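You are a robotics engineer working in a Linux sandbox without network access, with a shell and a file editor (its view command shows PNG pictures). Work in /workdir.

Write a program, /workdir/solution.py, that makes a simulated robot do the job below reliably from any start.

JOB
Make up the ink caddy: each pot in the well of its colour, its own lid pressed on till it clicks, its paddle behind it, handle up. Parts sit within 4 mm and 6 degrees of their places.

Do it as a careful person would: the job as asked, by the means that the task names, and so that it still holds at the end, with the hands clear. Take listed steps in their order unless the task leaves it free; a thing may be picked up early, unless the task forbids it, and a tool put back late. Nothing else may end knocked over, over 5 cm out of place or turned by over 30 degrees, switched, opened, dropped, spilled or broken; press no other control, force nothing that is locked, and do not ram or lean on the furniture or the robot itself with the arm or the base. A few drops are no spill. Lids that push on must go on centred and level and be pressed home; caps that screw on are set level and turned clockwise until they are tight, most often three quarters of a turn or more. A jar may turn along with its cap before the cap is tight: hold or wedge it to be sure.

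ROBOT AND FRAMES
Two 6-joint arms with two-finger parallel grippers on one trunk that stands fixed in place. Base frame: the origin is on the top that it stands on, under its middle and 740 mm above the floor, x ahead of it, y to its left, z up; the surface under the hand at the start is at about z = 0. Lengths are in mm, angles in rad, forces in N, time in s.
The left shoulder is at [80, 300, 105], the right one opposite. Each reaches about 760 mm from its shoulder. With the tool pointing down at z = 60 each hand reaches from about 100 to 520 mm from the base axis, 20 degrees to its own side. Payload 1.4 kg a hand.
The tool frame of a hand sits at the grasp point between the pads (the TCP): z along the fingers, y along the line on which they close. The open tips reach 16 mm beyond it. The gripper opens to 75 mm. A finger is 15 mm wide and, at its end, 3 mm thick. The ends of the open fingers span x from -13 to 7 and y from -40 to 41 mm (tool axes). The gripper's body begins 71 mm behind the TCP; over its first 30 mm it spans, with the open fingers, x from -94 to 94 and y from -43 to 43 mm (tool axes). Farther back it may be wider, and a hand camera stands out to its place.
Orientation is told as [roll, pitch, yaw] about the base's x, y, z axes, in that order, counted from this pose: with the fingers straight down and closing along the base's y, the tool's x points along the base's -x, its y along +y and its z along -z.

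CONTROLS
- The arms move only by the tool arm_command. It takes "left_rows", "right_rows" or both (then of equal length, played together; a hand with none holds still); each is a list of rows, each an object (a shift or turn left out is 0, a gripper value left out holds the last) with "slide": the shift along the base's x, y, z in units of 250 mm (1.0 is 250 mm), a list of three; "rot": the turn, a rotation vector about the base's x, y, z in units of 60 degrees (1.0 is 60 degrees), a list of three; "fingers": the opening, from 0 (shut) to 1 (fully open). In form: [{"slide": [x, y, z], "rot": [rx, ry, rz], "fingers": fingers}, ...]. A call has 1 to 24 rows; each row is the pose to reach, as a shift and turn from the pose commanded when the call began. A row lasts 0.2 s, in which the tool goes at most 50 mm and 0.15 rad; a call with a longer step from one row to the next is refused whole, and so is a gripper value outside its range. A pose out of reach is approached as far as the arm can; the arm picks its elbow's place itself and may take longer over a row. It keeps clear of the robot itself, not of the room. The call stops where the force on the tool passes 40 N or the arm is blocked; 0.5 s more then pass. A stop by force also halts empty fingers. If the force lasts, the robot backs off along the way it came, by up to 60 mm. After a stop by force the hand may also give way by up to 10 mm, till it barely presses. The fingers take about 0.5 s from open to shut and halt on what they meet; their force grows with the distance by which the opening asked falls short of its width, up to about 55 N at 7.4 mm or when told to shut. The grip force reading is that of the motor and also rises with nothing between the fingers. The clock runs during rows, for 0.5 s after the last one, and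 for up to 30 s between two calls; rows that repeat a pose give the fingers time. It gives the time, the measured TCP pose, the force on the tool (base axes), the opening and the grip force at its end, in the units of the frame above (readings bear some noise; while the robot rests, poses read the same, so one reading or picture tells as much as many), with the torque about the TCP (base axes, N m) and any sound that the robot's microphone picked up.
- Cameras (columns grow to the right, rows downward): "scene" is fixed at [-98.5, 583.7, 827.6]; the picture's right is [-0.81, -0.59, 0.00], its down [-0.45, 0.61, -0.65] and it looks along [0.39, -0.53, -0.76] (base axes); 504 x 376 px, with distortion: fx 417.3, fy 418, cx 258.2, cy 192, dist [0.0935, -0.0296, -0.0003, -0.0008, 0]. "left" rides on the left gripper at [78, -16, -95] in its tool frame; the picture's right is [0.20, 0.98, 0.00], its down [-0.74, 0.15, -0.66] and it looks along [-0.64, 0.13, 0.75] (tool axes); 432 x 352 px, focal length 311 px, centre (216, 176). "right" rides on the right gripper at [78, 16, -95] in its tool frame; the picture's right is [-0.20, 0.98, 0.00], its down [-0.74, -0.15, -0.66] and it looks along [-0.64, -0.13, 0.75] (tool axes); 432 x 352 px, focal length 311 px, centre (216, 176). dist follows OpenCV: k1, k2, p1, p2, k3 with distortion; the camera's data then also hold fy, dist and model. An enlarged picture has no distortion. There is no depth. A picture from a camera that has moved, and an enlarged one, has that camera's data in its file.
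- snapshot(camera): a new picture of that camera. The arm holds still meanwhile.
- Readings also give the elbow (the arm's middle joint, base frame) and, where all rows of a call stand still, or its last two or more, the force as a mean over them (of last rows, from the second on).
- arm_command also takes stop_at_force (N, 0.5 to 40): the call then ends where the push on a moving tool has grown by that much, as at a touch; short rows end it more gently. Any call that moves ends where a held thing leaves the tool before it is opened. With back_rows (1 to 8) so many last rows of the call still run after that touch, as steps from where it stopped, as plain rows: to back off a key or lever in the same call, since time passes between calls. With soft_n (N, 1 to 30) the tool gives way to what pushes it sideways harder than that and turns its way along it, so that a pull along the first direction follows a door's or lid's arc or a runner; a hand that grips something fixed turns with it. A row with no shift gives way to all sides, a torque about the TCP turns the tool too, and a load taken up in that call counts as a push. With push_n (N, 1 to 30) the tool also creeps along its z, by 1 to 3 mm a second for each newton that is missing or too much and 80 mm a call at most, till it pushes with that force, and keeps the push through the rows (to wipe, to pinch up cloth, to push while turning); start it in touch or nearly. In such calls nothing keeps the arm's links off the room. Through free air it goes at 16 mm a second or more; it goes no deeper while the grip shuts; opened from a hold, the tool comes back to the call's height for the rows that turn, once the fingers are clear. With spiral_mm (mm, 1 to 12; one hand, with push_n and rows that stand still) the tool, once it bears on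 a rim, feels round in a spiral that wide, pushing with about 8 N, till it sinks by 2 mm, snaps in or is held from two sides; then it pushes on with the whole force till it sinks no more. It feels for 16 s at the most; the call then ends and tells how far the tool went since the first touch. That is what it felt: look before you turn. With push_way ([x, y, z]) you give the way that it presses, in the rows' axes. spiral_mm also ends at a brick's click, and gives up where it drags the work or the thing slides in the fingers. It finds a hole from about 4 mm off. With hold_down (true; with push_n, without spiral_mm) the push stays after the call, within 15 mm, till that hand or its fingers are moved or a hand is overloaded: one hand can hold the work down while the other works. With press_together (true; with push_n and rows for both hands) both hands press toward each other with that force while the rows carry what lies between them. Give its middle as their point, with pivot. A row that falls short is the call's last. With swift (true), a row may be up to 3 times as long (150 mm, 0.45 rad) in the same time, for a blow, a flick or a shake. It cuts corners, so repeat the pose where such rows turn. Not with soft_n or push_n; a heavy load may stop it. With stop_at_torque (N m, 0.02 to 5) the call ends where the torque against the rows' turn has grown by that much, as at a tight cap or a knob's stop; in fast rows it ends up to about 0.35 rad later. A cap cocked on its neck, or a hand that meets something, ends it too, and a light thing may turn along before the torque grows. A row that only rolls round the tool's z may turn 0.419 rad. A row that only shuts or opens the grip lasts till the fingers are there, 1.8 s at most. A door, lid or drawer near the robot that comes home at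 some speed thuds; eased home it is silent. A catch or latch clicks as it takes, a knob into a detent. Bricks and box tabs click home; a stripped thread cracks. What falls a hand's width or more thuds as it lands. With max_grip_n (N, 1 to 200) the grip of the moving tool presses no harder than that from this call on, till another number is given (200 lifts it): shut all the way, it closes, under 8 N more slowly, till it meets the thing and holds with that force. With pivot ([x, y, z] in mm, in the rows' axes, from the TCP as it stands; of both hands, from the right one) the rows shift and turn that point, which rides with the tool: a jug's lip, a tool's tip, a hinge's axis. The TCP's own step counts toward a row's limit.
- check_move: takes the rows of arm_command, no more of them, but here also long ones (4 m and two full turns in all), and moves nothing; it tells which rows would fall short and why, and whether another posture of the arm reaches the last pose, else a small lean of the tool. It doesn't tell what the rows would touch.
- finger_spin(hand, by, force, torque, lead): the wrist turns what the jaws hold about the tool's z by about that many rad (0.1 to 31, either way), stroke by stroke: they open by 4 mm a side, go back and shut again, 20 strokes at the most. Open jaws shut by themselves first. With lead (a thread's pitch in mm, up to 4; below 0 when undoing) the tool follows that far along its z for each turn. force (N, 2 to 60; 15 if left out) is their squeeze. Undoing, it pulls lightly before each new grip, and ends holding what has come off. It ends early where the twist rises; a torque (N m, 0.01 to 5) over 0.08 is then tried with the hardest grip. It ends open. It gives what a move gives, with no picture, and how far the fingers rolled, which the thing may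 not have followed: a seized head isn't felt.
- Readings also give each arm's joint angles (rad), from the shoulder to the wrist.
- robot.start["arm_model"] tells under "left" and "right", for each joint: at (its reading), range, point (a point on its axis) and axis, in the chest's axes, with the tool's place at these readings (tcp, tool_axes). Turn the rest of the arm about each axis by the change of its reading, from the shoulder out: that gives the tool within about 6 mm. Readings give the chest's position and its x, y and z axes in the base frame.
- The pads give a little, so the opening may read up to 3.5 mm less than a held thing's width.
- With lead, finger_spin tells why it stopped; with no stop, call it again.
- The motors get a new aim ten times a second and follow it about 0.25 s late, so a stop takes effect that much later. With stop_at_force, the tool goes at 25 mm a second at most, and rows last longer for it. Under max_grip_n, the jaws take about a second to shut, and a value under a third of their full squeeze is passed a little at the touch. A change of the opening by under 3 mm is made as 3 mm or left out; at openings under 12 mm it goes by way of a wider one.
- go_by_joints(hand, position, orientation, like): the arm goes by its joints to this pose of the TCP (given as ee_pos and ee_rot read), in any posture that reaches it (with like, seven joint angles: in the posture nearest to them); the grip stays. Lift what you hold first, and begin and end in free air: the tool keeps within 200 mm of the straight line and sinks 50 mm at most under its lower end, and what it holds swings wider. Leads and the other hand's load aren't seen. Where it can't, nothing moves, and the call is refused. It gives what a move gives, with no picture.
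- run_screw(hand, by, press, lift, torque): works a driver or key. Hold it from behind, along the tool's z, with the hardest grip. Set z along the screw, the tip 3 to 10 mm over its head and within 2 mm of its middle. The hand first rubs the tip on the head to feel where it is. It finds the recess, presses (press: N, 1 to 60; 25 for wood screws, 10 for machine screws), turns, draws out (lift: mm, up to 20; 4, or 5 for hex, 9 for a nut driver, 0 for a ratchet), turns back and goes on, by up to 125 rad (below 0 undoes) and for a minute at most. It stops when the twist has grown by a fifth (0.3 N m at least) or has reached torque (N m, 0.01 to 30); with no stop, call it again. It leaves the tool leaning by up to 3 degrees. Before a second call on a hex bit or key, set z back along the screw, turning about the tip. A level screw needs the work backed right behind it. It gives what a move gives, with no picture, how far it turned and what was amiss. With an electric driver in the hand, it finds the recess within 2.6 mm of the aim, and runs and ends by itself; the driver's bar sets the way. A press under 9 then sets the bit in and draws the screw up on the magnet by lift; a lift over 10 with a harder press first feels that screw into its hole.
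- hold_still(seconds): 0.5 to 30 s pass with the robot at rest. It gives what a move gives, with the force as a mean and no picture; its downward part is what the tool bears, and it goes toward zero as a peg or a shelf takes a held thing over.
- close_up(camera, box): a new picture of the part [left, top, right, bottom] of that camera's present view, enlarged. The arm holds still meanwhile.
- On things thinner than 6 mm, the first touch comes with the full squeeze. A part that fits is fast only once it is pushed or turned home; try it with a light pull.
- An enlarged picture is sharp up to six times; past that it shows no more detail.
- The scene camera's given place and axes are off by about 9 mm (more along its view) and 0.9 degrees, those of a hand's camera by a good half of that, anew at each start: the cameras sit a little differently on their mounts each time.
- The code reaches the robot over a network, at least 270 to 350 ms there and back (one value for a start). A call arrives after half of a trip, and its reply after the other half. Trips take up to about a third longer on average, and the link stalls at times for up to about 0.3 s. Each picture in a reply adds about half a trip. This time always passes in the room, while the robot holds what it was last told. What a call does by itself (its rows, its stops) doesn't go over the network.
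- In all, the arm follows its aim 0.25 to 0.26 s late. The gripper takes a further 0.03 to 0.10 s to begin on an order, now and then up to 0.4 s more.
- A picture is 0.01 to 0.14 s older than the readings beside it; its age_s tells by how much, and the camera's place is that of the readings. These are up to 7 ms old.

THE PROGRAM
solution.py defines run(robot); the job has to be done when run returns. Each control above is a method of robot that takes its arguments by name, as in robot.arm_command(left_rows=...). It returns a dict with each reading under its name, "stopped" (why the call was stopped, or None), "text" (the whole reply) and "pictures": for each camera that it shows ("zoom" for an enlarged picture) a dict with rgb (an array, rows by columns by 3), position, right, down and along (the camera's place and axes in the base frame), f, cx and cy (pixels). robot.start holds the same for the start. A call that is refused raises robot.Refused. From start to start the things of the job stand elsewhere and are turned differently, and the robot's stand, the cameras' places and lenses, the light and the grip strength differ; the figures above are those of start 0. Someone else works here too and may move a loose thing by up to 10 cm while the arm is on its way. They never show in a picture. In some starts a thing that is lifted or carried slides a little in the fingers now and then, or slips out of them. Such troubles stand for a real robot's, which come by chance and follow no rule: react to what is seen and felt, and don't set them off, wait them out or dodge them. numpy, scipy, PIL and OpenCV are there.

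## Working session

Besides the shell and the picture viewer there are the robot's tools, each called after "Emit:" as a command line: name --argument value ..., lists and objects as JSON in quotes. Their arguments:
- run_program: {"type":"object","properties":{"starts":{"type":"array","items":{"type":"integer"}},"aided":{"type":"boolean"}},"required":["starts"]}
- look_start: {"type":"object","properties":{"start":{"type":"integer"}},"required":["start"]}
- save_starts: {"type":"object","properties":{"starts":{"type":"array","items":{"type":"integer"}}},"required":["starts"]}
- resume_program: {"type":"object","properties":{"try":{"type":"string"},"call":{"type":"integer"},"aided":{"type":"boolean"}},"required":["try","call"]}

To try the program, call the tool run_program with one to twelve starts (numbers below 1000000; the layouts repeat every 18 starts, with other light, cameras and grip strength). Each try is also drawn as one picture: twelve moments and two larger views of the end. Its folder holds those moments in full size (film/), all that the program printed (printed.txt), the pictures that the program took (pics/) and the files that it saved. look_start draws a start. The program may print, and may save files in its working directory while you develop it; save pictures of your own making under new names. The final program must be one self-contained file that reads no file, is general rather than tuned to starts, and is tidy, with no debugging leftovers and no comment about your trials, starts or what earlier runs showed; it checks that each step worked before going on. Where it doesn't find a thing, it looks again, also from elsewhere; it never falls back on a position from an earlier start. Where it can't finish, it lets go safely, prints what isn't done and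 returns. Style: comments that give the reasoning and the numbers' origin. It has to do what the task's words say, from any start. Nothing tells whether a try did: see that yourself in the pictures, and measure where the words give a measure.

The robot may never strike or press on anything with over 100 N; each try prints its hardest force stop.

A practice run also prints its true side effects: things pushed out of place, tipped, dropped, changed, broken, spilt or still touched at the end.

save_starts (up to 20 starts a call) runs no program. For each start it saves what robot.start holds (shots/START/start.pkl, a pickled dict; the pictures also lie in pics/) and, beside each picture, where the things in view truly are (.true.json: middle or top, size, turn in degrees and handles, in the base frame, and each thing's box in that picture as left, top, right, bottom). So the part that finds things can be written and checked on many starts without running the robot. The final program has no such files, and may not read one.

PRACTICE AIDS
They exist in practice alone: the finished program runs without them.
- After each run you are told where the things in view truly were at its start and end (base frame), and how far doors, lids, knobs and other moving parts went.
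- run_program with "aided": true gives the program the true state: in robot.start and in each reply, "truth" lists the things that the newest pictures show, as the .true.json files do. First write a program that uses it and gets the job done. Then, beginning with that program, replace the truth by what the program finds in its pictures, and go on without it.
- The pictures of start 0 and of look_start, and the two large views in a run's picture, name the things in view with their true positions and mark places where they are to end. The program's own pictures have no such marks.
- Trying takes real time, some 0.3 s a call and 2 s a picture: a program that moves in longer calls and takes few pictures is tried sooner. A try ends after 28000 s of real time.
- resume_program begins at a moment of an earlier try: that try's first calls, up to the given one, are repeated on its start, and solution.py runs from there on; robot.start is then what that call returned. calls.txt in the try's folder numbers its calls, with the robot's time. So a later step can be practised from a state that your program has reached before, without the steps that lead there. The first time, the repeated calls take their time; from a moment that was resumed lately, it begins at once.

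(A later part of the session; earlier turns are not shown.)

```bash
cd /workdir && cat src/c_view.py src/d_arm.py
```

```text
# ---------------------------------------------------------------- pictures

class View:
    """A picture with its camera's pose, and a mask of the pixels that nothing screens."""

    def __init__(self, picture, camera):
        self.rgb = cv2.GaussianBlur(picture["rgb"].astype(np.float32) / 255, (0, 0), 0.6)
        self.focal, self.centre = picture["f"], np.array([picture["cx"], picture["cy"]])
        self.camera, self.eye = camera, camera[:3, 3]
        self.open = np.ones(self.rgb.shape[:2], np.float32)
        self.colours = {}

    def pixels(self, points):
        local = (points - self.eye) @ self.camera[:3, :3]
        return self.focal * local[..., :2] / np.maximum(local[..., 2:], 5) + self.centre

    def screened(self, bodies):
        """This view without the pixels that these convex bodies cover."""
        view = copy.copy(self)
        view.open = self.open.copy()
        for body in bodies:
            if ((body - self.eye) @ self.camera[:3, 2]).max() > 5:
                corners = np.clip(self.pixels(body), -9000, 9000).astype(np.int32)
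                cv2.fillConvexPoly(view.open, cv2.convexHull(corners), 0)
        return view

    @staticmethod
    def sample(image, pixels):
        """The image's values at an array (n, m, 2) of pixels; 0 outside of it."""
        at = (pixels - 0.5).astype(np.float32)
        return cv2.remap(image, at[..., 0], at[..., 1], cv2.INTER_LINEAR)

    def shows(self, colour, points):
        """How far each group of points (an array n, m, 3) shows a colour, from 0 to 1."""
        if colour not in self.colours:
            usual = np.median(self.rgb[self.open >= self.open.max(), 1])
            self.colours[colour] = likeness(self.rgb, colour, usual).astype(np.float32)
        pixels = self.pixels(points)
        like, seen = self.sample(self.colours[colour], pixels), self.sample(self.open, pixels)
        # A point that is out of sight speaks neither for nor against it.
        return (seen * like + (1 - seen) * 0.5).mean(1)

    def resemblance(self, thing, places, yaws):
        """How well the colours fit the thing if it stands at each place, from 0 to 1."""
        forward, left = level(yaws)[:, None], level(yaws + np.pi / 2)[:, None]
        score = np.ones(len(places))
        for points, colour, present in thing.probes():
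            x, y, z = points[points[:, 2] > thing.sunk].T[:, :, None]
            shown = self.shows(colour, places[:, None] + x * forward + y * left + z * UP)
            score *= shown if present else 1 - shown
        return score

    def candidates(self, thing, height):
        """The poses on a level at which the colours fit the thing best, from a 4 mm grid."""
        grid = np.stack(np.meshgrid(np.arange(60.0, 600, 4), np.arange(-660.0, 660, 4), [height]), -1)
        grid = grid[:, :, 0]
        found = []
        for yaw in rad(np.arange(0, 360, 6)) if isinstance(thing, Caddy) else [None]:
            mark = thing.probes()[0 if yaw is None else 2][0].mean(0)
            inside = self.sample(self.open, self.pixels(grid + apply(upright(0, yaw or 0), mark))) > 0
            places = grid[inside]
            if len(places):
                yaws = bearing((self.eye - places).T) if yaw is None else np.full(len(places), yaw)
                score = np.zeros(inside.shape)
                score[inside] = self.resemblance(thing, places, yaws)
                peaks = ((score > 0.2) & (score == maximum_filter(score, 5)))[inside]
                found += zip(score[inside][peaks], places[peaks], yaws[peaks])
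        found.sort(key=lambda candidate: -candidate[0])
        return [upright(place, yaw) for _, place, yaw in found[:4]]

    def measure(self, edges, pose, reach):
        """Seeks each sample of a thing's edges across its projected line, `reach` pixels each way.

        Gives the pixels found, the lines' normals, and which samples are in sight and found.
        """
        points, along, inward, change = edges
        pixels = self.pixels(apply(pose, points))
        tangent = self.pixels(apply(pose, points + 0.1 * along)) - pixels
        tangent /= norm(tangent, axis=1, keepdims=True) + 1e-9
        normal = tangent[:, ::-1] * (1, -1)
        inside = self.pixels(apply(pose, points + 0.1 * inward)) - pixels
        normal *= np.sign((normal * inside).sum(1, keepdims=True))
        steps = np.arange(-reach - 2, reach + 2.01, 0.5)
        across = pixels[:, None] + steps[:, None] * normal[:, None]
        profile = np.mean([self.sample(self.rgb, across + k * tangent[:, None])
                           for k in (-1.5, -0.5, 0.5, 1.5)], axis=0)
        # The slope is taken relative to the brightness, so that it is the same in shade.
        slope = 2 * gaussian_filter1d(profile, 1.2, axis=1, order=1)
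        slope /= profile.mean(1, keepdims=True) + 0.05
        strength = np.where(change.any(1)[:, None], np.einsum("nsk,nk->ns", slope, change),
                            norm(slope, axis=2))
        clear = self.sample(self.open, across) > 0.99
        clear = clear[:, :-8] & clear[:, 8:]
        nearness = 1 - 0.6 * (steps[4:-4] / (reach + 1)) ** 2
        best = np.argmax(strength[:, 4:-4] * nearness * clear, axis=1) + 4
        before, peak, after = (strength[np.arange(len(best)), best + k] for k in (-1, 0, 1))
        vertex = np.clip((before - after) / np.minimum(before - 2 * peak + after, -1e-9) / 2, -1, 1)
        found = pixels + (steps[best] + vertex / 2)[:, None] * normal
        in_sight = clear[:, clear.shape[1] // 2]
        return found, normal, in_sight, in_sight & (peak > 0.025) & (peak >= np.maximum(before, after))


# What a fit goes by: a view, a function that gives edges for an eye, where on the fitted pose
# these edges sit, and by how many mm they may be off from there.
Source = collections.namedtuple("Source", "view edges at play", defaults=(0, 0))


class Fit:
    """A pose fitted to the edges of its sources, which are sought `reach` mm round a guess.

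    `spread` tells how far the pose may lie from the guess: mm along and rad about its own axes.
    `share` is the part of the edge samples in sight that were met, `count` their number, and
    `doubt` the covariance that is left of the six freedoms.
    """

    def __init__(self, sources, guess, spread, reach=4.0):
        shift, prior = np.zeros(6), np.diag(1 / np.square(spread))
        self.pose, self.doubt = guess, inv(prior)
        for stage, narrowing in enumerate((1, 1, 0.6, 0.4, 0.25, 0, 0)):
            if stage % 3 == 0:
                models = [edges(apply(inv(self.pose), view.eye) - at) for view, edges, at, _ in sources]
            found, soft, in_sight = [], [], 0
            for (view, _, at, play), (points, *ways) in zip(sources, models):
                points = points + at
                scale = view.focal / max(100, norm(view.eye - apply(self.pose, points.mean(0))))
                span = max(2, round((reach * narrowing + play) * scale))
                pixels, normal, seen, met = view.measure([points, *ways], self.pose, span)
                found.append((view, points[met], pixels[met], normal[met]))
                soft += [max(0.5, span / 4, play * scale)] * met.sum()
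                in_sight += seen.sum()

            def misses(change):
                pose = guess @ frame(change[:3], change[3:])
                return np.concatenate([((view.pixels(apply(pose, points)) - pixels) * normal).sum(1)
                                       for view, points, pixels, normal in found])

            slope = np.array([misses(shift + 1e-4 * e) - misses(shift) for e in np.eye(6)]).T / 1e-4
            for _ in range(3):
                miss = misses(shift)
                # Cauchy weights. Neighbouring samples err alike, so four count as one.
                weight = 0.25 / (np.square(soft) + miss ** 2)
                self.doubt = inv(slope.T @ (slope * weight[:, None]) + prior)
                shift = shift - self.doubt @ (slope.T @ (weight * miss) + prior @ shift)
            self.pose = guess @ frame(shift[:3], shift[3:])
        self.count = int((np.abs(misses(shift)) < np.maximum(soft, 1.0)).sum())
        self.share = self.count / max(1, in_sight)
        self.visible = in_sight / sum(len(edges[0]) for edges in models)


# ---------------------------------------------------------------- the arms

JOINTS = [0, 1, 3, 4, 5, 6]   # the third of the seven readings belongs to no joint
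# By how many rad each joint trails its command while it slides, as measured on the arm.
LAG = np.array([0.005, 0.013, 0.011, 0.006, 0.007, 0.008])
# A joint at rest sticks until its command is about twice that far off, so small steps don't take.
# Swung back by this much and brought in afresh, the tool lands within about half a millimetre.
SWING = np.array([0.012, -0.03, 0.0, 0.0, 0.022, 0.02])
# The hand's weight bends the joints unseen, by so many rad for each mm of its lever about them.
SAG = rad([0, 0.22, 0.58, 1.23, 0.34, 0]) / 200
# Slices of a finger as its camera sees it, from the tip back: tool z, least and greatest tool x,
# thickness, and by how much its inner face stands back from the pad's.
FINGER = np.array([(16, -6, 7, 3, 0), (-12, -26, 8, 7, 0.7), (-47, -55, 9, 17, 2), (-71, -94, 10, 24, 3.5)])
FULL_OPENING = 75.0


def hand_points(opening):
    """Points under the gripper's body and all over the fingers, in the tool's frame.

    A finger is a wedge whose base, 68 mm behind its tip, stands out as far ahead as the body does.
    """
    points = list(itertools.product((-94, -80, -65, 34, 54, 74, 94), (-43, -28, -14, 0, 14, 28, 43), [-71]))
    for z in (16, 10, 3, -5, -14, -23, -32, -41, -50, -60, -71):
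        low, high, thickness = (np.interp(-z, (-16, 50), ends) for ends in ((-7, -97), (7, 13), (3, 18)))
        points += [(x, side * (opening / 2 + y), z) for side in (-1, 1) for y in (0, thickness)
                   for x in np.linspace(low, high, 2 + int((high - low) / 12))]
    return np.array(points, float)


def hand_bodies(opening):
    """Convex pieces that cover what the hand's camera sees of the hand, with 1.5 mm to spare."""
    bodies = [np.array(list(itertools.product((-94, 15), (-62, 62), (-69, -100))), float)]
    for side, slices in itertools.product((-1, 1), zip(FINGER, FINGER[1:])):
        bodies.append(np.array([(x, side * (opening / 2 + y), z + 1.5) for z, low, high, thick, inner in slices
                                for x in (low - 1.5, high + 1) for y in (inner - 0.6, thick + 1.5)]))
    return bodies


def finger_edges(opening):
    """The sharp outer edges of both pads: their ends and their slanting sides."""
    parts = []
    for side in (-1, 1):
        y, inward = side * opening / 2, (0, side, 0)
        parts += [line((7, y + 0.8 * side, 16), (7, y + 2.2 * side, 16), -UP, 3, DARKER),
                  line((4, y, 16), (-4, y, 16), inward, 6, DARKER),
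                  line((-7.1, y, 14), (-31.8, y, -20), inward, 12, DARKER)]
    return join(parts)


class Arm:
    """An arm with its camera. A posture is six joint readings.

    `pose` is where the tool truly is. Calibration finds what that takes: the `offsets` of the
    readings and the `stance` of the whole arm, and with them `mount`, the camera's pose on the
    tool. `aim` is the posture last asked for, `command` the pose that the robot is believed to
    hold as its command, and `way` the sense in which each joint last moved.
    """

    def __init__(self, robot, side):
        self.robot, self.side, self.load, self.clicked = robot, side, None, False
        model, chest = robot.start["arm_model"][side], np.array(robot.start["chest position"])
        self.rest, self.limits, self.pivots, self.axes = (
            np.array(model[key], float)[JOINTS] for key in ("at", "range", "point", "axis"))
        self.pivots += chest
        self.axes /= norm(self.axes, axis=1, keepdims=True)
        self.rest_pose = from_axes(model["tcp"] + chest, model["tool_axes"])
        self.foot, self.outward = self.pivots[0] * (1, 1, 0), np.sign(self.pivots[0, 1])
        self.offsets, self.way, self.opening = np.zeros(6), np.zeros(6), FULL_OPENING
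        self.posture, self.stance = self.rest, np.eye(4)
        self.read(robot.start)
        self.aim, self.command = self.posture, self.forward(self.posture)
        picture = robot.start["pictures"][side]
        self.mount = inv(self.command) @ from_axes(
            picture["position"], [picture[axis] for axis in ("right", "down", "along")])

    def chain(self, angles):
        """The tool's pose at these joint angles, and how it moves with each joint."""
        turn, shift, pivots, axes = np.eye(3), np.zeros(3), [], []
        for pivot, axis, angle in zip(self.pivots, self.axes, angles - self.rest):
            pivots.append(turn @ pivot + shift)
            axes.append(turn @ axis)
            turn = turn @ cv2.Rodrigues(axis * angle)[0]
            shift = pivots[-1] - turn @ pivot
        pose = frame(shift)
        pose[:3, :3] = turn
        pose = pose @ self.rest_pose
        return pose, np.vstack([np.cross(axes, pose[:3, 3] - pivots).T, np.transpose(axes)])

    def forward(self, angles):
        return self.chain(angles)[0]

    def sag(self, angles):
        """What the joints give under the hand, whose weight sits 100 mm behind the TCP."""
        pose, slope = self.chain(angles)
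        return -SAG * (slope[2] + np.cross(slope[3:].T, -100 * pose[:3, 2])[:, 2])

    def true_pose(self, posture):
        angles = posture + self.offsets
        return self.stance @ self.forward(angles + self.sag(angles))

    def inverse(self, pose, angles):
        """The joint angles for a pose by Newton's method from a guess; None if there are none."""
        for _ in range(25):
            now, slope = self.chain(angles)
            miss = np.r_[pose[:3, 3] - now[:3, 3], cv2.Rodrigues(pose[:3, :3] @ now[:3, :3].T)[0][:, 0]]
            if norm(miss[:3]) < 0.01 and norm(miss[3:]) < 1e-4:
                return angles
            step = np.linalg.lstsq(slope, miss, rcond=None)[0]
            angles = np.clip(angles + step / max(1, np.abs(step).max() / 0.5), *self.limits.T)
        return None

    def solve(self, pose, near=None, spare=0.04):
        """The posture that truly gives a pose, with `spare` rad left to each joint, or None."""
        if near is None:
            near = self.rest - bearing(pose[:3, 3] - self.base) * np.array([1, 0, 0, 0, 0, 0])
        angles = self.inverse(inv(self.stance) @ pose, near + self.offsets)
        if angles is None:
            return None
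        posture = angles - self.sag(angles) - self.offsets
        return posture if self.leeway(posture) >= spare else None

    def leeway(self, posture):
        """How far a posture stays from the arm's limits, in rad or in units of 300 mm."""
        # The robot keeps the wrist 110 mm from the arm's own foot, and a low camera up to 95 mm.
        camera, wrist = apply(self.forward(posture), [(78, 0, -95), (0, 0, -100)]) - self.foot
        gap = min(norm(wrist[:2]) - 110, norm(camera[:2]) - np.interp(camera[2], (125, 215), (95, 0)))
        # Under 0.6 rad the elbow is nearly straight, and the arm is hard to steer.
        return min(*(posture - self.limits[:, 0]), *(self.limits[:, 1] - posture), posture[2] - 0.6, gap / 300)

    def leaning(self, pose):
        """The pose with the tool leaning by as much more as it takes to reach it, or None."""
        for more in rad(np.arange(0, 1 if self.load else 31, 5)):
            if self.solve(pose @ frame(turn=(0, -more, 0))) is not None:
                return pose @ frame(turn=(0, -more, 0))
        return None

    def heading_to(self, place):
        return bearing(place - self.base)

    def reach(self, pose):
        return norm((pose[:3, 3] - self.base)[:2])

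    @property
    def base(self):
        return apply(self.stance, self.foot)

    @property
    def aimed_pose(self):
        return self.true_pose(self.aim)

    def read(self, reply):
        """Takes a reply's readings. The tool's pose is told more finely than the joints."""
        turn = Rotation.from_euler("xyz", reply[f"{self.side}_ee_rot"]).as_rotvec()
        pose = frame(reply[f"{self.side}_ee_pos"], turn) @ frame(turn=(0, np.pi, 0))
        angles = np.array(reply[f"{self.side}_joint angles"])[JOINTS]
        finer = self.inverse(pose, angles)
        self.posture = angles if finer is None else finer
        self.pose = self.true_pose(self.posture)
        self.width = reply[f"{self.side}_gripper_width"]

    def send(self, commands, **options):
        """Plays commanded poses, a row each, and gives the last reply."""
        for first in range(0, len(commands), 24):
            part = commands[first:first + 24]
            rows = [{"slide": ((pose[:3, 3] - self.command[:3, 3]) / 250).tolist(),
                     "rot": (turn_of(pose @ inv(self.command)) / rad(60)).tolist(),
                     "fingers": self.opening / FULL_OPENING} for pose in part]
            reply = self.robot.arm_command(**{f"{self.side}_rows": rows}, **options)
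            self.read(reply)
            self.command = part[-1]
            self.clicked |= any(word in str(reply.get("heard")) for word in ("snap", "click"))
            if reply["stopped"]:
                # The robot has chosen its own command, near to where the tool is.
                self.way = np.zeros(6)
                self.resync()
                break
        if self.load and self.width < self.load.width - 7:
            thing, self.load = self.load, None
            thing.put(upright((*thing.pose[:2, 3], thing.floor), yaw_of(thing.pose)))
            raise Slip(f"the {thing} has slipped out of the {self.side} hand")
        return reply

    def resync(self):
        self.aim, self.command = self.posture, self.forward(self.posture + LAG * self.way)

    def play(self, postures, **options):
        """Goes through postures, commanding each joint ahead by what it will trail."""
        commands = [self.command]
        for posture in postures:
            self.way = np.where(np.abs(posture - self.aim) > 5e-4, np.sign(posture - self.aim), self.way)
            self.aim = posture
            ahead = np.clip(posture + LAG * self.way, *(self.limits + (0.005, -0.005)).T)
            # A row may be 50 mm and 0.15 rad long.
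            commands += between(commands[-1], self.forward(ahead), 44)
        return self.send(commands[1:], **options)

    def postures(self, poses, spare=0.0):
        """The postures along a way of poses, or None if one is out of reach."""
        chain = [self.aim]
        for pose in poses:
            chain.append(self.solve(pose, chain[-1], spare))
            if chain[-1] is None:
                return None
        return chain[1:]

    def glide(self, corners, step, **options):
        """Goes straight from pose to pose by `step` mm a row."""
        legs = zip([self.aimed_pose] + corners, corners)
        postures = self.postures([pose for leg in legs for pose in between(*leg, step) + [leg[1]]], -0.1)
        if postures is None:
            raise Trouble(f"the {self.side} arm can't reach {corners[-1][:3, 3].round()}")
        return self.play(postures, **options)

    def move(self, corners, step=22.0, allowed=7.0):
        """Glides through free air, and makes up for it if the tool ends well off its goal."""
        for allowed in (allowed, allowed, 2 * allowed):
            if self.glide(corners, step)["stopped"]:
                break
            if norm(self.pose[:3, 3] - corners[-1][:3, 3]) < allowed:
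                return
            self.resync()
            corners = corners[-1:]
        raise Trouble(f"the {self.side} hand was held up on its way to {corners[-1][:3, 3].round()}")

    def settle(self, goal, point, tolerance):
        """Brings a point (tool frame) to its place at the goal pose, from 12 mm above.

        The joints then stand as they do in a steady descent, which can follow without a jerk.
        """
        posture, above = self.solve(goal, self.aim, -0.1), self.solve(shifted(goal, 12 * UP), self.aim, -0.1)
        if posture is None or above is None:
            raise Trouble(f"the {self.side} arm can't reach {goal[:3, 3].round()}")
        swing = np.where(SWING, SWING, above - posture)
        for _ in range(5):
            self.play([posture + share * swing for share in (1, 1, 0.75, 0.5, 0.3, 0.15, 0, 0)])
            miss = apply(self.pose, point) - apply(goal, point)
            # A large miss is an error of the believed command; half of a small one is chance.
            trust = 1.0 if norm(miss) > 2.5 else 0.5
            self.command = self.forward(posture + LAG * self.way + trust * (self.posture - posture))
            if norm(miss * (1, 1, 0.3)) < tolerance:
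                break

    def grip(self, opening, squeeze=200):
        self.opening = opening
        return self.send([self.command] * 3, max_grip_n=squeeze)

    def picture(self, points=None):
        """A new picture; with points, enlarged round them up to three times."""
        if points is None:
            return self.robot.snapshot(camera=self.side)["pictures"][self.side]
        whole = View(self.robot.start["pictures"][self.side], self.pose @ self.mount)
        size, pixels = np.array(whole.open.shape[::-1]), whole.pixels(points)
        half = size / 2 * np.clip((np.ptp(pixels, axis=0) / size).max(), 1 / 3, 1)
        middle = np.clip((pixels.min(0) + pixels.max(0)) / 2, half, size - half)
        box = np.r_[middle - half, middle + half].round().astype(int).tolist()
        return self.robot.close_up(camera=self.side, box=box)["pictures"]["zoom"]

    def view(self, picture, pose=None):
        """The picture as a view from the tool's pose, without the pixels of the hand itself."""
        pose = self.pose if pose is None else pose
        return View(picture, pose @ self.mount).screened(
            [apply(pose, body) for body in hand_bodies(self.width)])

    def find_fingers(self, pictures):
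        """Corrects the camera's place on the tool by where its pictures show the open pads."""
        edges = finger_edges(self.width)
        sources = [Source(View(picture, self.mount), lambda eye: edges) for picture in pictures]
        fits = [Fit(sources, frame(guess), [8, 8, 8] + [0.005] * 3)
                for guess in itertools.product((-7, 0, 7), repeat=3)]
        best = max(fits, key=lambda fit: fit.count)
        if best.share < 0.6:
            raise Trouble(f"the {self.side} camera doesn't show its fingers clearly")
        self.mount = shifted(self.mount, -best.pose[:3, 3])

    def calibrate(self, sightings, caddy, mount):
        """Finds the errors of the arm and of the given mount that let all sightings agree.

        A sighting is a posture, the caddy's pose as the camera saw it, and that pose's doubt.
        Gives the caddy's pose and each sighting's miss, in standard deviations.
        """
        def adopt(x):
            # The first joint's offset can't be told from the caddy's place, so it stays 0. The
            # shoulder and the elbow always read about 0.4 degrees high.
            self.offsets = np.r_[0, x[:2] - 0.007, x[2:5]]
            self.mount, self.stance = frame(turn=x[5:8]) @ mount, frame(x[8] * UP)
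            self.pose = self.true_pose(self.posture)
            return upright((*(caddy[:2, 3] + x[9:11]), 0), yaw_of(caddy) + x[11])

        def misses(x):
            back = inv(adopt(x))
            gaps = [back @ self.true_pose(posture) @ self.mount @ seen for posture, seen, _ in sightings]
            return np.array([white @ np.r_[gap[:3, 3], turn_of(gap)]
                             for gap, white in zip(gaps, whiteners)])

        # The play of the joints leaves about 0.7 mm and 0.2 degrees unexplained.
        noise = np.diag(np.square([0.7] * 3 + [0.0035] * 3))
        whiteners = [inv(np.linalg.cholesky(doubt + noise)) for _, _, doubt in sightings]
        spread = np.array([0.005] * 2 + [0.05] * 3 + [0.01] * 3 + [2, 100, 100, 1])
        found = least_squares(lambda x: np.r_[misses(x).ravel(), x / spread], np.zeros(12),
                              x_scale=spread, loss="soft_l1", f_scale=2).x
        rest = np.sqrt(np.mean(misses(found) ** 2, axis=1))
        return adopt(found), rest
```

```bash
cd /workdir && cat src/e_cell.py
```

```text
# ---------------------------------------------------------------- seeing and getting about

CARRY = 80.0     # loads travel this high, over the pots on the board (61) and in the caddy (67)
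CLEAR = 14.0     # the room kept on the way; the tool strays by about 6 mm
# How far a thing may seem to be from level and from its height, after calibration.
LEVEL, HEIGHT = 0.007, 1.5
ASKEW = (20, 20, 12, 0.06, 0.06, 0.1)   # how far the caddy may seem off in all six ways before it
# An arm covers its half of the table with looks at these distances and bearings from its foot,
# those straight ahead first. They lie so close because the fingers hide much of each picture.
SWEEP = sorted([(away, turn) for away, step in ((130, 30), (200, 25), (280, 20), (360, 10))
                for turn in range(-100, 61, 5) if turn % step == 0], key=lambda look: abs(look[1]))


class Cell:
    """Both arms and what is known about the things on the table."""

    def __init__(self, robot):
        self.left, self.right = self.arms = Arm(robot, "left"), Arm(robot, "right")
        self.pots, self.lids, self.paddles = ([kind(colour) for colour in COLOURS]
                                              for kind in (Pot, Lid, Paddle))
        self.parts = self.pots + self.lids + self.paddles
        self.caddy, self.row = Caddy(self.parts), 0.0

    def known(self, *besides):
        return [thing for thing in [self.caddy] + self.parts
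                if thing.local is not None and thing not in besides]

    def fit(self, thing, view, guess, spread, reach=4.0, enlarged=()):
        """A fit of the thing to what the other parts leave in sight of it.

        The pots and lids in the caddy hide much of it, so their edges count as its own.
        """
        def supposed(other):
            if other is thing:
                return guess
            return supposed(other.carrier) @ other.local if isinstance(other.carrier, Thing) else other.pose

        def hides(other, member):
            near, far = (norm(apply(supposed(one), one.height / 2 * UP) - view.eye) for one in (other, member))
            return member is self.caddy or other.carrier in self.arms or near < far

        sources = []
        for member, at in [(thing, 0), *(thing.cargo().values() if thing is self.caddy else ())]:
            screens = [apply(supposed(other), body) for other in self.known(member, self.caddy)
                       if hides(other, member) for body in other.bodies(1.5)]
            play = 0 if member is thing else 1.0
            sources += [Source(one.screened(screens), member.edges, at, play) for one in (view, *enlarged)]
        fit = Fit(sources, guess, spread, reach)
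        if thing is self.caddy:
            fit.resemblance = 1.0
            fit.good = fit.count >= 40 and fit.share > 0.55
        else:
            toward = bearing(view.eye - fit.pose[:3, 3])
            fit.resemblance = sources[0].view.resemblance(thing, fit.pose[None, :3, 3], np.array([toward]))[0]
            fit.good = fit.count >= 20 and fit.resemblance > 0.25 and fit.share > 0.6 - 0.2 * fit.resemblance
        return fit

    def fit_standing(self, thing, view, guess, floor=None, enlarged=()):
        """A fit of a thing that stands upright on a floor, which is the board or the table if not given."""
        if floor is None:
            # Its size in the picture tells its height: 7 to 10 mm on a board, up to 5 on the table.
            guess = self.fit(thing, view, guess, (15, 15, 8, LEVEL, LEVEL, 1e-4)).pose
            floor = BOARD * (guess[2, 3] > (5 if thing.floor else 6.5))
        yaw, pitches, turns = yaw_of(guess), [0], (LEVEL, LEVEL, 0.05 if thing.turns else 1e-4)
        if isinstance(thing, Paddle):
            # It stands loosely, and leans to the front or the back by up to 0.07 rad.
            yaw, pitches, turns = self.row_yaw() if floor == BOARD else yaw, (0, 0.06, -0.06), (0.03, 0.05, 0.005)
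        guess = upright((*guess[:2, 3], floor), yaw)
        fit = max((self.fit(thing, view, guess @ frame(turn=(0, pitch, 0)), (10, 10, HEIGHT, *turns), 4, enlarged)
                   for pitch in pitches), key=lambda fit: fit.count)
        fit.floor = floor
        return fit

    def row_yaw(self):
        """The paddles stand edge to edge in a row, which tells their turn better than they do."""
        lips = [apply(paddle.pose, POCKET * UP) for paddle in self.known()
                if isinstance(paddle, Paddle) and not paddle.carrier]
        yaws = [wrap(bearing(one - other) - np.pi / 2, np.pi)
                for one, other in itertools.combinations(lips, 2) if norm(one - other) > 80]
        if len(yaws) > 2 and np.ptp(yaws) < 0.1:
            self.row = np.mean(yaws)
        return self.row

    def search_caddy(self, view):
        """The caddy's best fit anywhere in a view, or None.

        Its edges tell its whole pose, so this works before calibration too, when the table may
        seem 20 mm too high or too low.
        """
        fits = []
        for guess in (guess for z in (0.0, -20.0, 20.0) for guess in view.candidates(self.caddy, z)):
            for reach in (12, 7, 4):
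                fit = self.fit(self.caddy, view, guess, ASKEW, reach)
                guess = fit.pose
            if fit.count >= 60 and fit.share > 0.6:
                fits.append(fit)
                if fit.share > 0.8:
                    break
        return max(fits, key=lambda fit: fit.count, default=None)

    def search(self, thing, view):
        """The best fit of a part that stands on a board or on the table anywhere in a view, or None."""
        others, fits = self.known(thing), []
        free = view.screened([apply(other.pose, body) for other in others if isinstance(other, Pot)
                              for body in other.bodies(1.5)])
        for guess in free.candidates(thing, BOARD):
            fit = self.fit_standing(thing, view, guess, BOARD if isinstance(thing, Paddle) else None)
            middle = apply(fit.pose, [thing.height / 2 * UP])
            if (fit.good and fit.visible > 0.65 and fit.share * fit.resemblance > thing.proof
                    and all(other.distance(middle)[0] > thing.width / 4 for other in others)):
                fits.append(fit)
        return max(fits, key=lambda fit: fit.count, default=None)

    def locate_caddy(self, view, enlarged=()):
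        """Brings the caddy's pose up to date, if the view shows it where it was or elsewhere."""
        # From one view to the next it may seem 8 mm off, which a wide search takes up first.
        rough = self.fit(self.caddy, view, self.caddy.pose, (10, 10, HEIGHT, LEVEL, LEVEL, 0.02), 12)
        fit = max((self.fit_standing(self.caddy, view, guess, 0.0, enlarged)
                   for guess in (self.caddy.pose, rough.pose)), key=lambda fit: fit.count)
        if not fit.good:
            fit = self.search_caddy(view)
            fit = fit and self.fit_standing(self.caddy, view, fit.pose, 0.0, enlarged)
        if fit and fit.good:
            self.caddy.put(fit.pose)
        return fit and fit.good

    def locate(self, thing, view):
        """Brings a part's pose up to date, if the view shows it where it was or elsewhere."""
        if thing.local is not None:
            loose = not thing.carrier and not isinstance(thing, Paddle)
            fit = self.fit_standing(thing, view, thing.pose, None if loose else thing.floor)
            if fit.good:
                thing.put(fit.pose, thing.carrier)
                thing.floor = fit.floor
                return True
        sunk, thing.sunk = thing.sunk, POCKET if isinstance(thing, Paddle) else -1.0
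        fit = self.search(thing, view)
        if fit:
            thing.put(fit.pose)
            thing.floor = fit.floor
        else:
            thing.sunk = sunk
        return bool(fit)

    def refresh(self, view, *besides):
        """Follows up the loose things that should be in full view, as they may have been moved."""
        for thing in self.known(self.caddy, *besides):
            corners = view.pixels(apply(thing.pose, np.vstack(thing.bodies())))
            if not thing.carrier and view.sample(view.open, corners[None]).mean() > 0.8:
                self.locate(thing, view)

    def hunt(self, things, first):
        """Looks for parts, round their last places and then everywhere; gives those not found."""
        def visits():
            for shift in ((0, 0), (-70, 0), (0, 80), (0, -80), (70, 0)):
                for thing in self.known():
                    if thing in things:
                        spot = thing.pose[:2, 3] + shift
                        yield min(self.arms, key=lambda arm: norm(spot - arm.base[:2]) - 200 * (arm is first)), spot
            for arm, (away, turn) in itertools.product((first, self.other(first)), SWEEP):
                yield arm, (arm.base + away * level(rad(turn) * arm.outward))[:2]

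        for view in self.views(visits()):
            if any(thing.carrier for thing in things):
                self.locate_caddy(view)
            self.refresh(view, *things)
            things = [thing for thing in things if not self.locate(thing, view)]
            if not things:
                break
        return things

    def room(self, poses, points, *besides):
        """For each tool pose, how far points that ride on the tool stay from the things."""
        cloud = np.vstack([apply(pose, points) for pose in poses])
        gaps = [thing.distance(cloud) for thing in self.known(*besides)]
        return np.min(gaps + [np.full(len(cloud), 99.0)], axis=0).reshape(len(poses), -1).min(1)

    def way(self, arm, goal):
        """The corners of the shortest way to a pose that is in reach and clear of all things, or None."""
        points = np.vstack([hand_points(opening) for opening in (arm.width, max(arm.width, arm.opening))])
        if arm.load:
            points = np.vstack([points] + [apply(arm.load.local, body) for body in arm.load.bodies(0, 5)])
        ends = start, goal = arm.aimed_pose, goal
        top, at_ends, best = max(start[2, 3], goal[2, 3]), self.room(ends, points, arm.load), (-np.inf, None)
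        routes = [[]] if abs(start[2, 3] - goal[2, 3]) < 45 else []
        for rise, pull in sorted(itertools.product((0, 12, 25, 45, 70), (0, 40, 80)), key=sum):
            first, last = (shifted(end, (top + rise - end[2, 3]) * UP - pull * level(yaw_of(end))) for end in ends)
            # A straight way may pass too near to the arm's own foot.
            middle = partway(first, last, 0.5)
            bulge = 180 - arm.reach(middle)
            routes += [[first, last], [first, shifted(middle, bulge * level(arm.heading_to(middle[:3, 3]))), last]][:1 + (bulge > 0)]
        for route in routes:
            corners = [start] + [arm.leaning(corner) for corner in route] + [goal]
            if any(corner is None for corner in corners):
                continue
            poses = [pose for leg in zip(corners, corners[1:]) for pose in between(*leg, 10)]
            # Right over a thing that is taken or put down there is less room than on the way.
            wanted = [min([CLEAR] + [gap - 1 + 0.3 * norm(pose[:2, 3] - end[:2, 3])
                                     for gap, end in zip(at_ends, ends)]) for pose in poses]
            spare = (self.room(poses, points, arm.load) - wanted).min()
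            if spare > best[0] and arm.postures(poses[::2]) is not None:
                best = spare, corners
                if spare >= -2:
                    break
        if best[0] < -6:
            return None
        return [corner for last, corner in zip(best[1], best[1][1:]) if len(between(last, corner, 3)) > 1] or [goal]

    def travel(self, arm, *goals):
        """Goes to the first of these poses to which there is a clear way."""
        for goal in goals:
            way = self.way(arm, goal)
            if way:
                return arm.move(way)
        raise Trouble(f"the {arm.side} hand has no clear way to {goals[-1][:3, 3].round()}")

    def approach(self, arm, pose):
        """Goes to where the camera, which looks ahead, sees what is under a pose."""
        backed = [shifted(pose, up * UP - back * level(yaw_of(pose))) for back, up in ((45, 0), (45, 30), (25, 0))]
        self.travel(arm, *(goal for goal in backed if arm.solve(goal) is not None), pose)

    def other(self, arm):
        return self.right if arm is self.left else self.left

    def park(self, arm):
        place = np.array([210, 380 * arm.outward, 150])
        if norm(arm.pose[:3, 3] - place) > 30:
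            self.travel(arm, tool_pose(place, arm.heading_to(place), rad(10)))

    def overlook(self, arm, spot):
        """A pose on high that has a spot of the table where the fingers leave the picture free.

        A spot near the arm's foot can only be seen from the side.
        """
        spot = np.array([*spot, 150.0])
        lean = lean_of(arm.pose) if arm.load else rad(5)
        for back, turn in ((70, 0), (45, 0), (110, 0), (70, 60), (70, 85), (150, 0)):
            heading = arm.heading_to(spot) + rad(turn) * arm.outward
            pose = arm.leaning(tool_pose(spot - back * level(heading), heading, lean))
            if pose is not None:
                return pose
        return None

    def views(self, visits):
        """A view for each of these visits, an arm and a spot, that can be made."""
        for arm, spot in visits:
            self.park(self.other(arm))
            arm.opening = arm.opening if arm.load else FULL_OPENING
            pose = self.overlook(arm, spot)
            way = pose is not None and self.way(arm, pose)
            if way:
                arm.move(way)
                yield arm.view(arm.picture())

    def find_caddy(self, arm):
        spots = ((330, 90), (330, 0), (330, 180), (330, -90), (250, 50), (400, 50), (250, -80), (250, 150))
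        for view in self.views((arm, (x, y * arm.outward)) for x, y in spots):
            fit = self.search_caddy(view)
            if fit:
                return self.caddy.put(upright(fit.pose[:3, 3] * (1, 1, 0), yaw_of(fit.pose)))
        raise Trouble(f"the {arm.side} camera doesn't find the caddy")

    def calibrate(self, arm):
        """Learns an arm's errors from views of the caddy in which all joints stand differently."""
        for _ in range(3):
            self.find_caddy(arm)
            middle, shots, sightings = self.caddy.pose[:3, 3], [], []
            # From the caddy's middle: back, to the arm's side, up; the turn off the arm's line; lean.
            for back, aside, up, turn, lean in ((60, 80, 150, 0, 5), (40, 50, 140, 40, 5), (80, 0, 115, 40, 25),
                                                (20, 40, 110, 0, 0), (20, -20, 110, 0, 20),
                                                (30, 30, 115, -35, 10), (90, 0, 115, 15, 0)):
                place = middle + (-back, aside * arm.outward, up)
                pose = arm.leaning(tool_pose(place, arm.heading_to(place) + arm.outward * rad(turn), rad(lean)))
                if pose is not None:
                    self.travel(arm, pose)
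                    shots.append((arm.posture, arm.picture()))
            arm.find_fingers([picture for _, picture in shots[::2]])
            mount = arm.mount
            for posture, picture in shots:
                view = arm.view(picture, arm.true_pose(posture))
                fit = self.fit(self.caddy, view, self.caddy.pose, ASKEW, 7)
                fit = fit if fit.share > 0.8 else self.search_caddy(view)
                if fit:
                    sightings.append((posture, inv(view.camera) @ fit.pose, fit.doubt))
                    pose, misses = arm.calibrate(sightings, fit.pose, mount)
                    self.caddy.put(pose)
            # The sightings don't agree if the caddy has been moved meanwhile.
            if len(sightings) >= 5 and misses.max() < 2.5:
                return misses
        raise Trouble(f"the {arm.side} arm's views of the caddy don't agree")

    def survey(self):
        """Calibrates the arms and finds the parts."""
        for arm in self.arms:
            arm.move([arm.leaning(shifted(arm.pose, 30 * UP))])   # over the tops of the paddles
        self.calibrate(self.left)
        self.hunt(self.pots, self.left)
        seen = self.caddy.pose
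        self.calibrate(self.right)
        # Each arm's readings are shifted by up to 15 mm; the caddy ties the right ones to the left.
        gap = seen @ inv(self.caddy.pose)
        if norm(seen[:3, 3] - self.caddy.pose[:3, 3]) < 45 and abs(yaw_of(gap)) < rad(3):
            self.right.stance, self.right.pose = gap @ self.right.stance, gap @ self.right.pose
            self.caddy.put(seen)
        self.hunt(self.paddles + self.lids, self.right)
```

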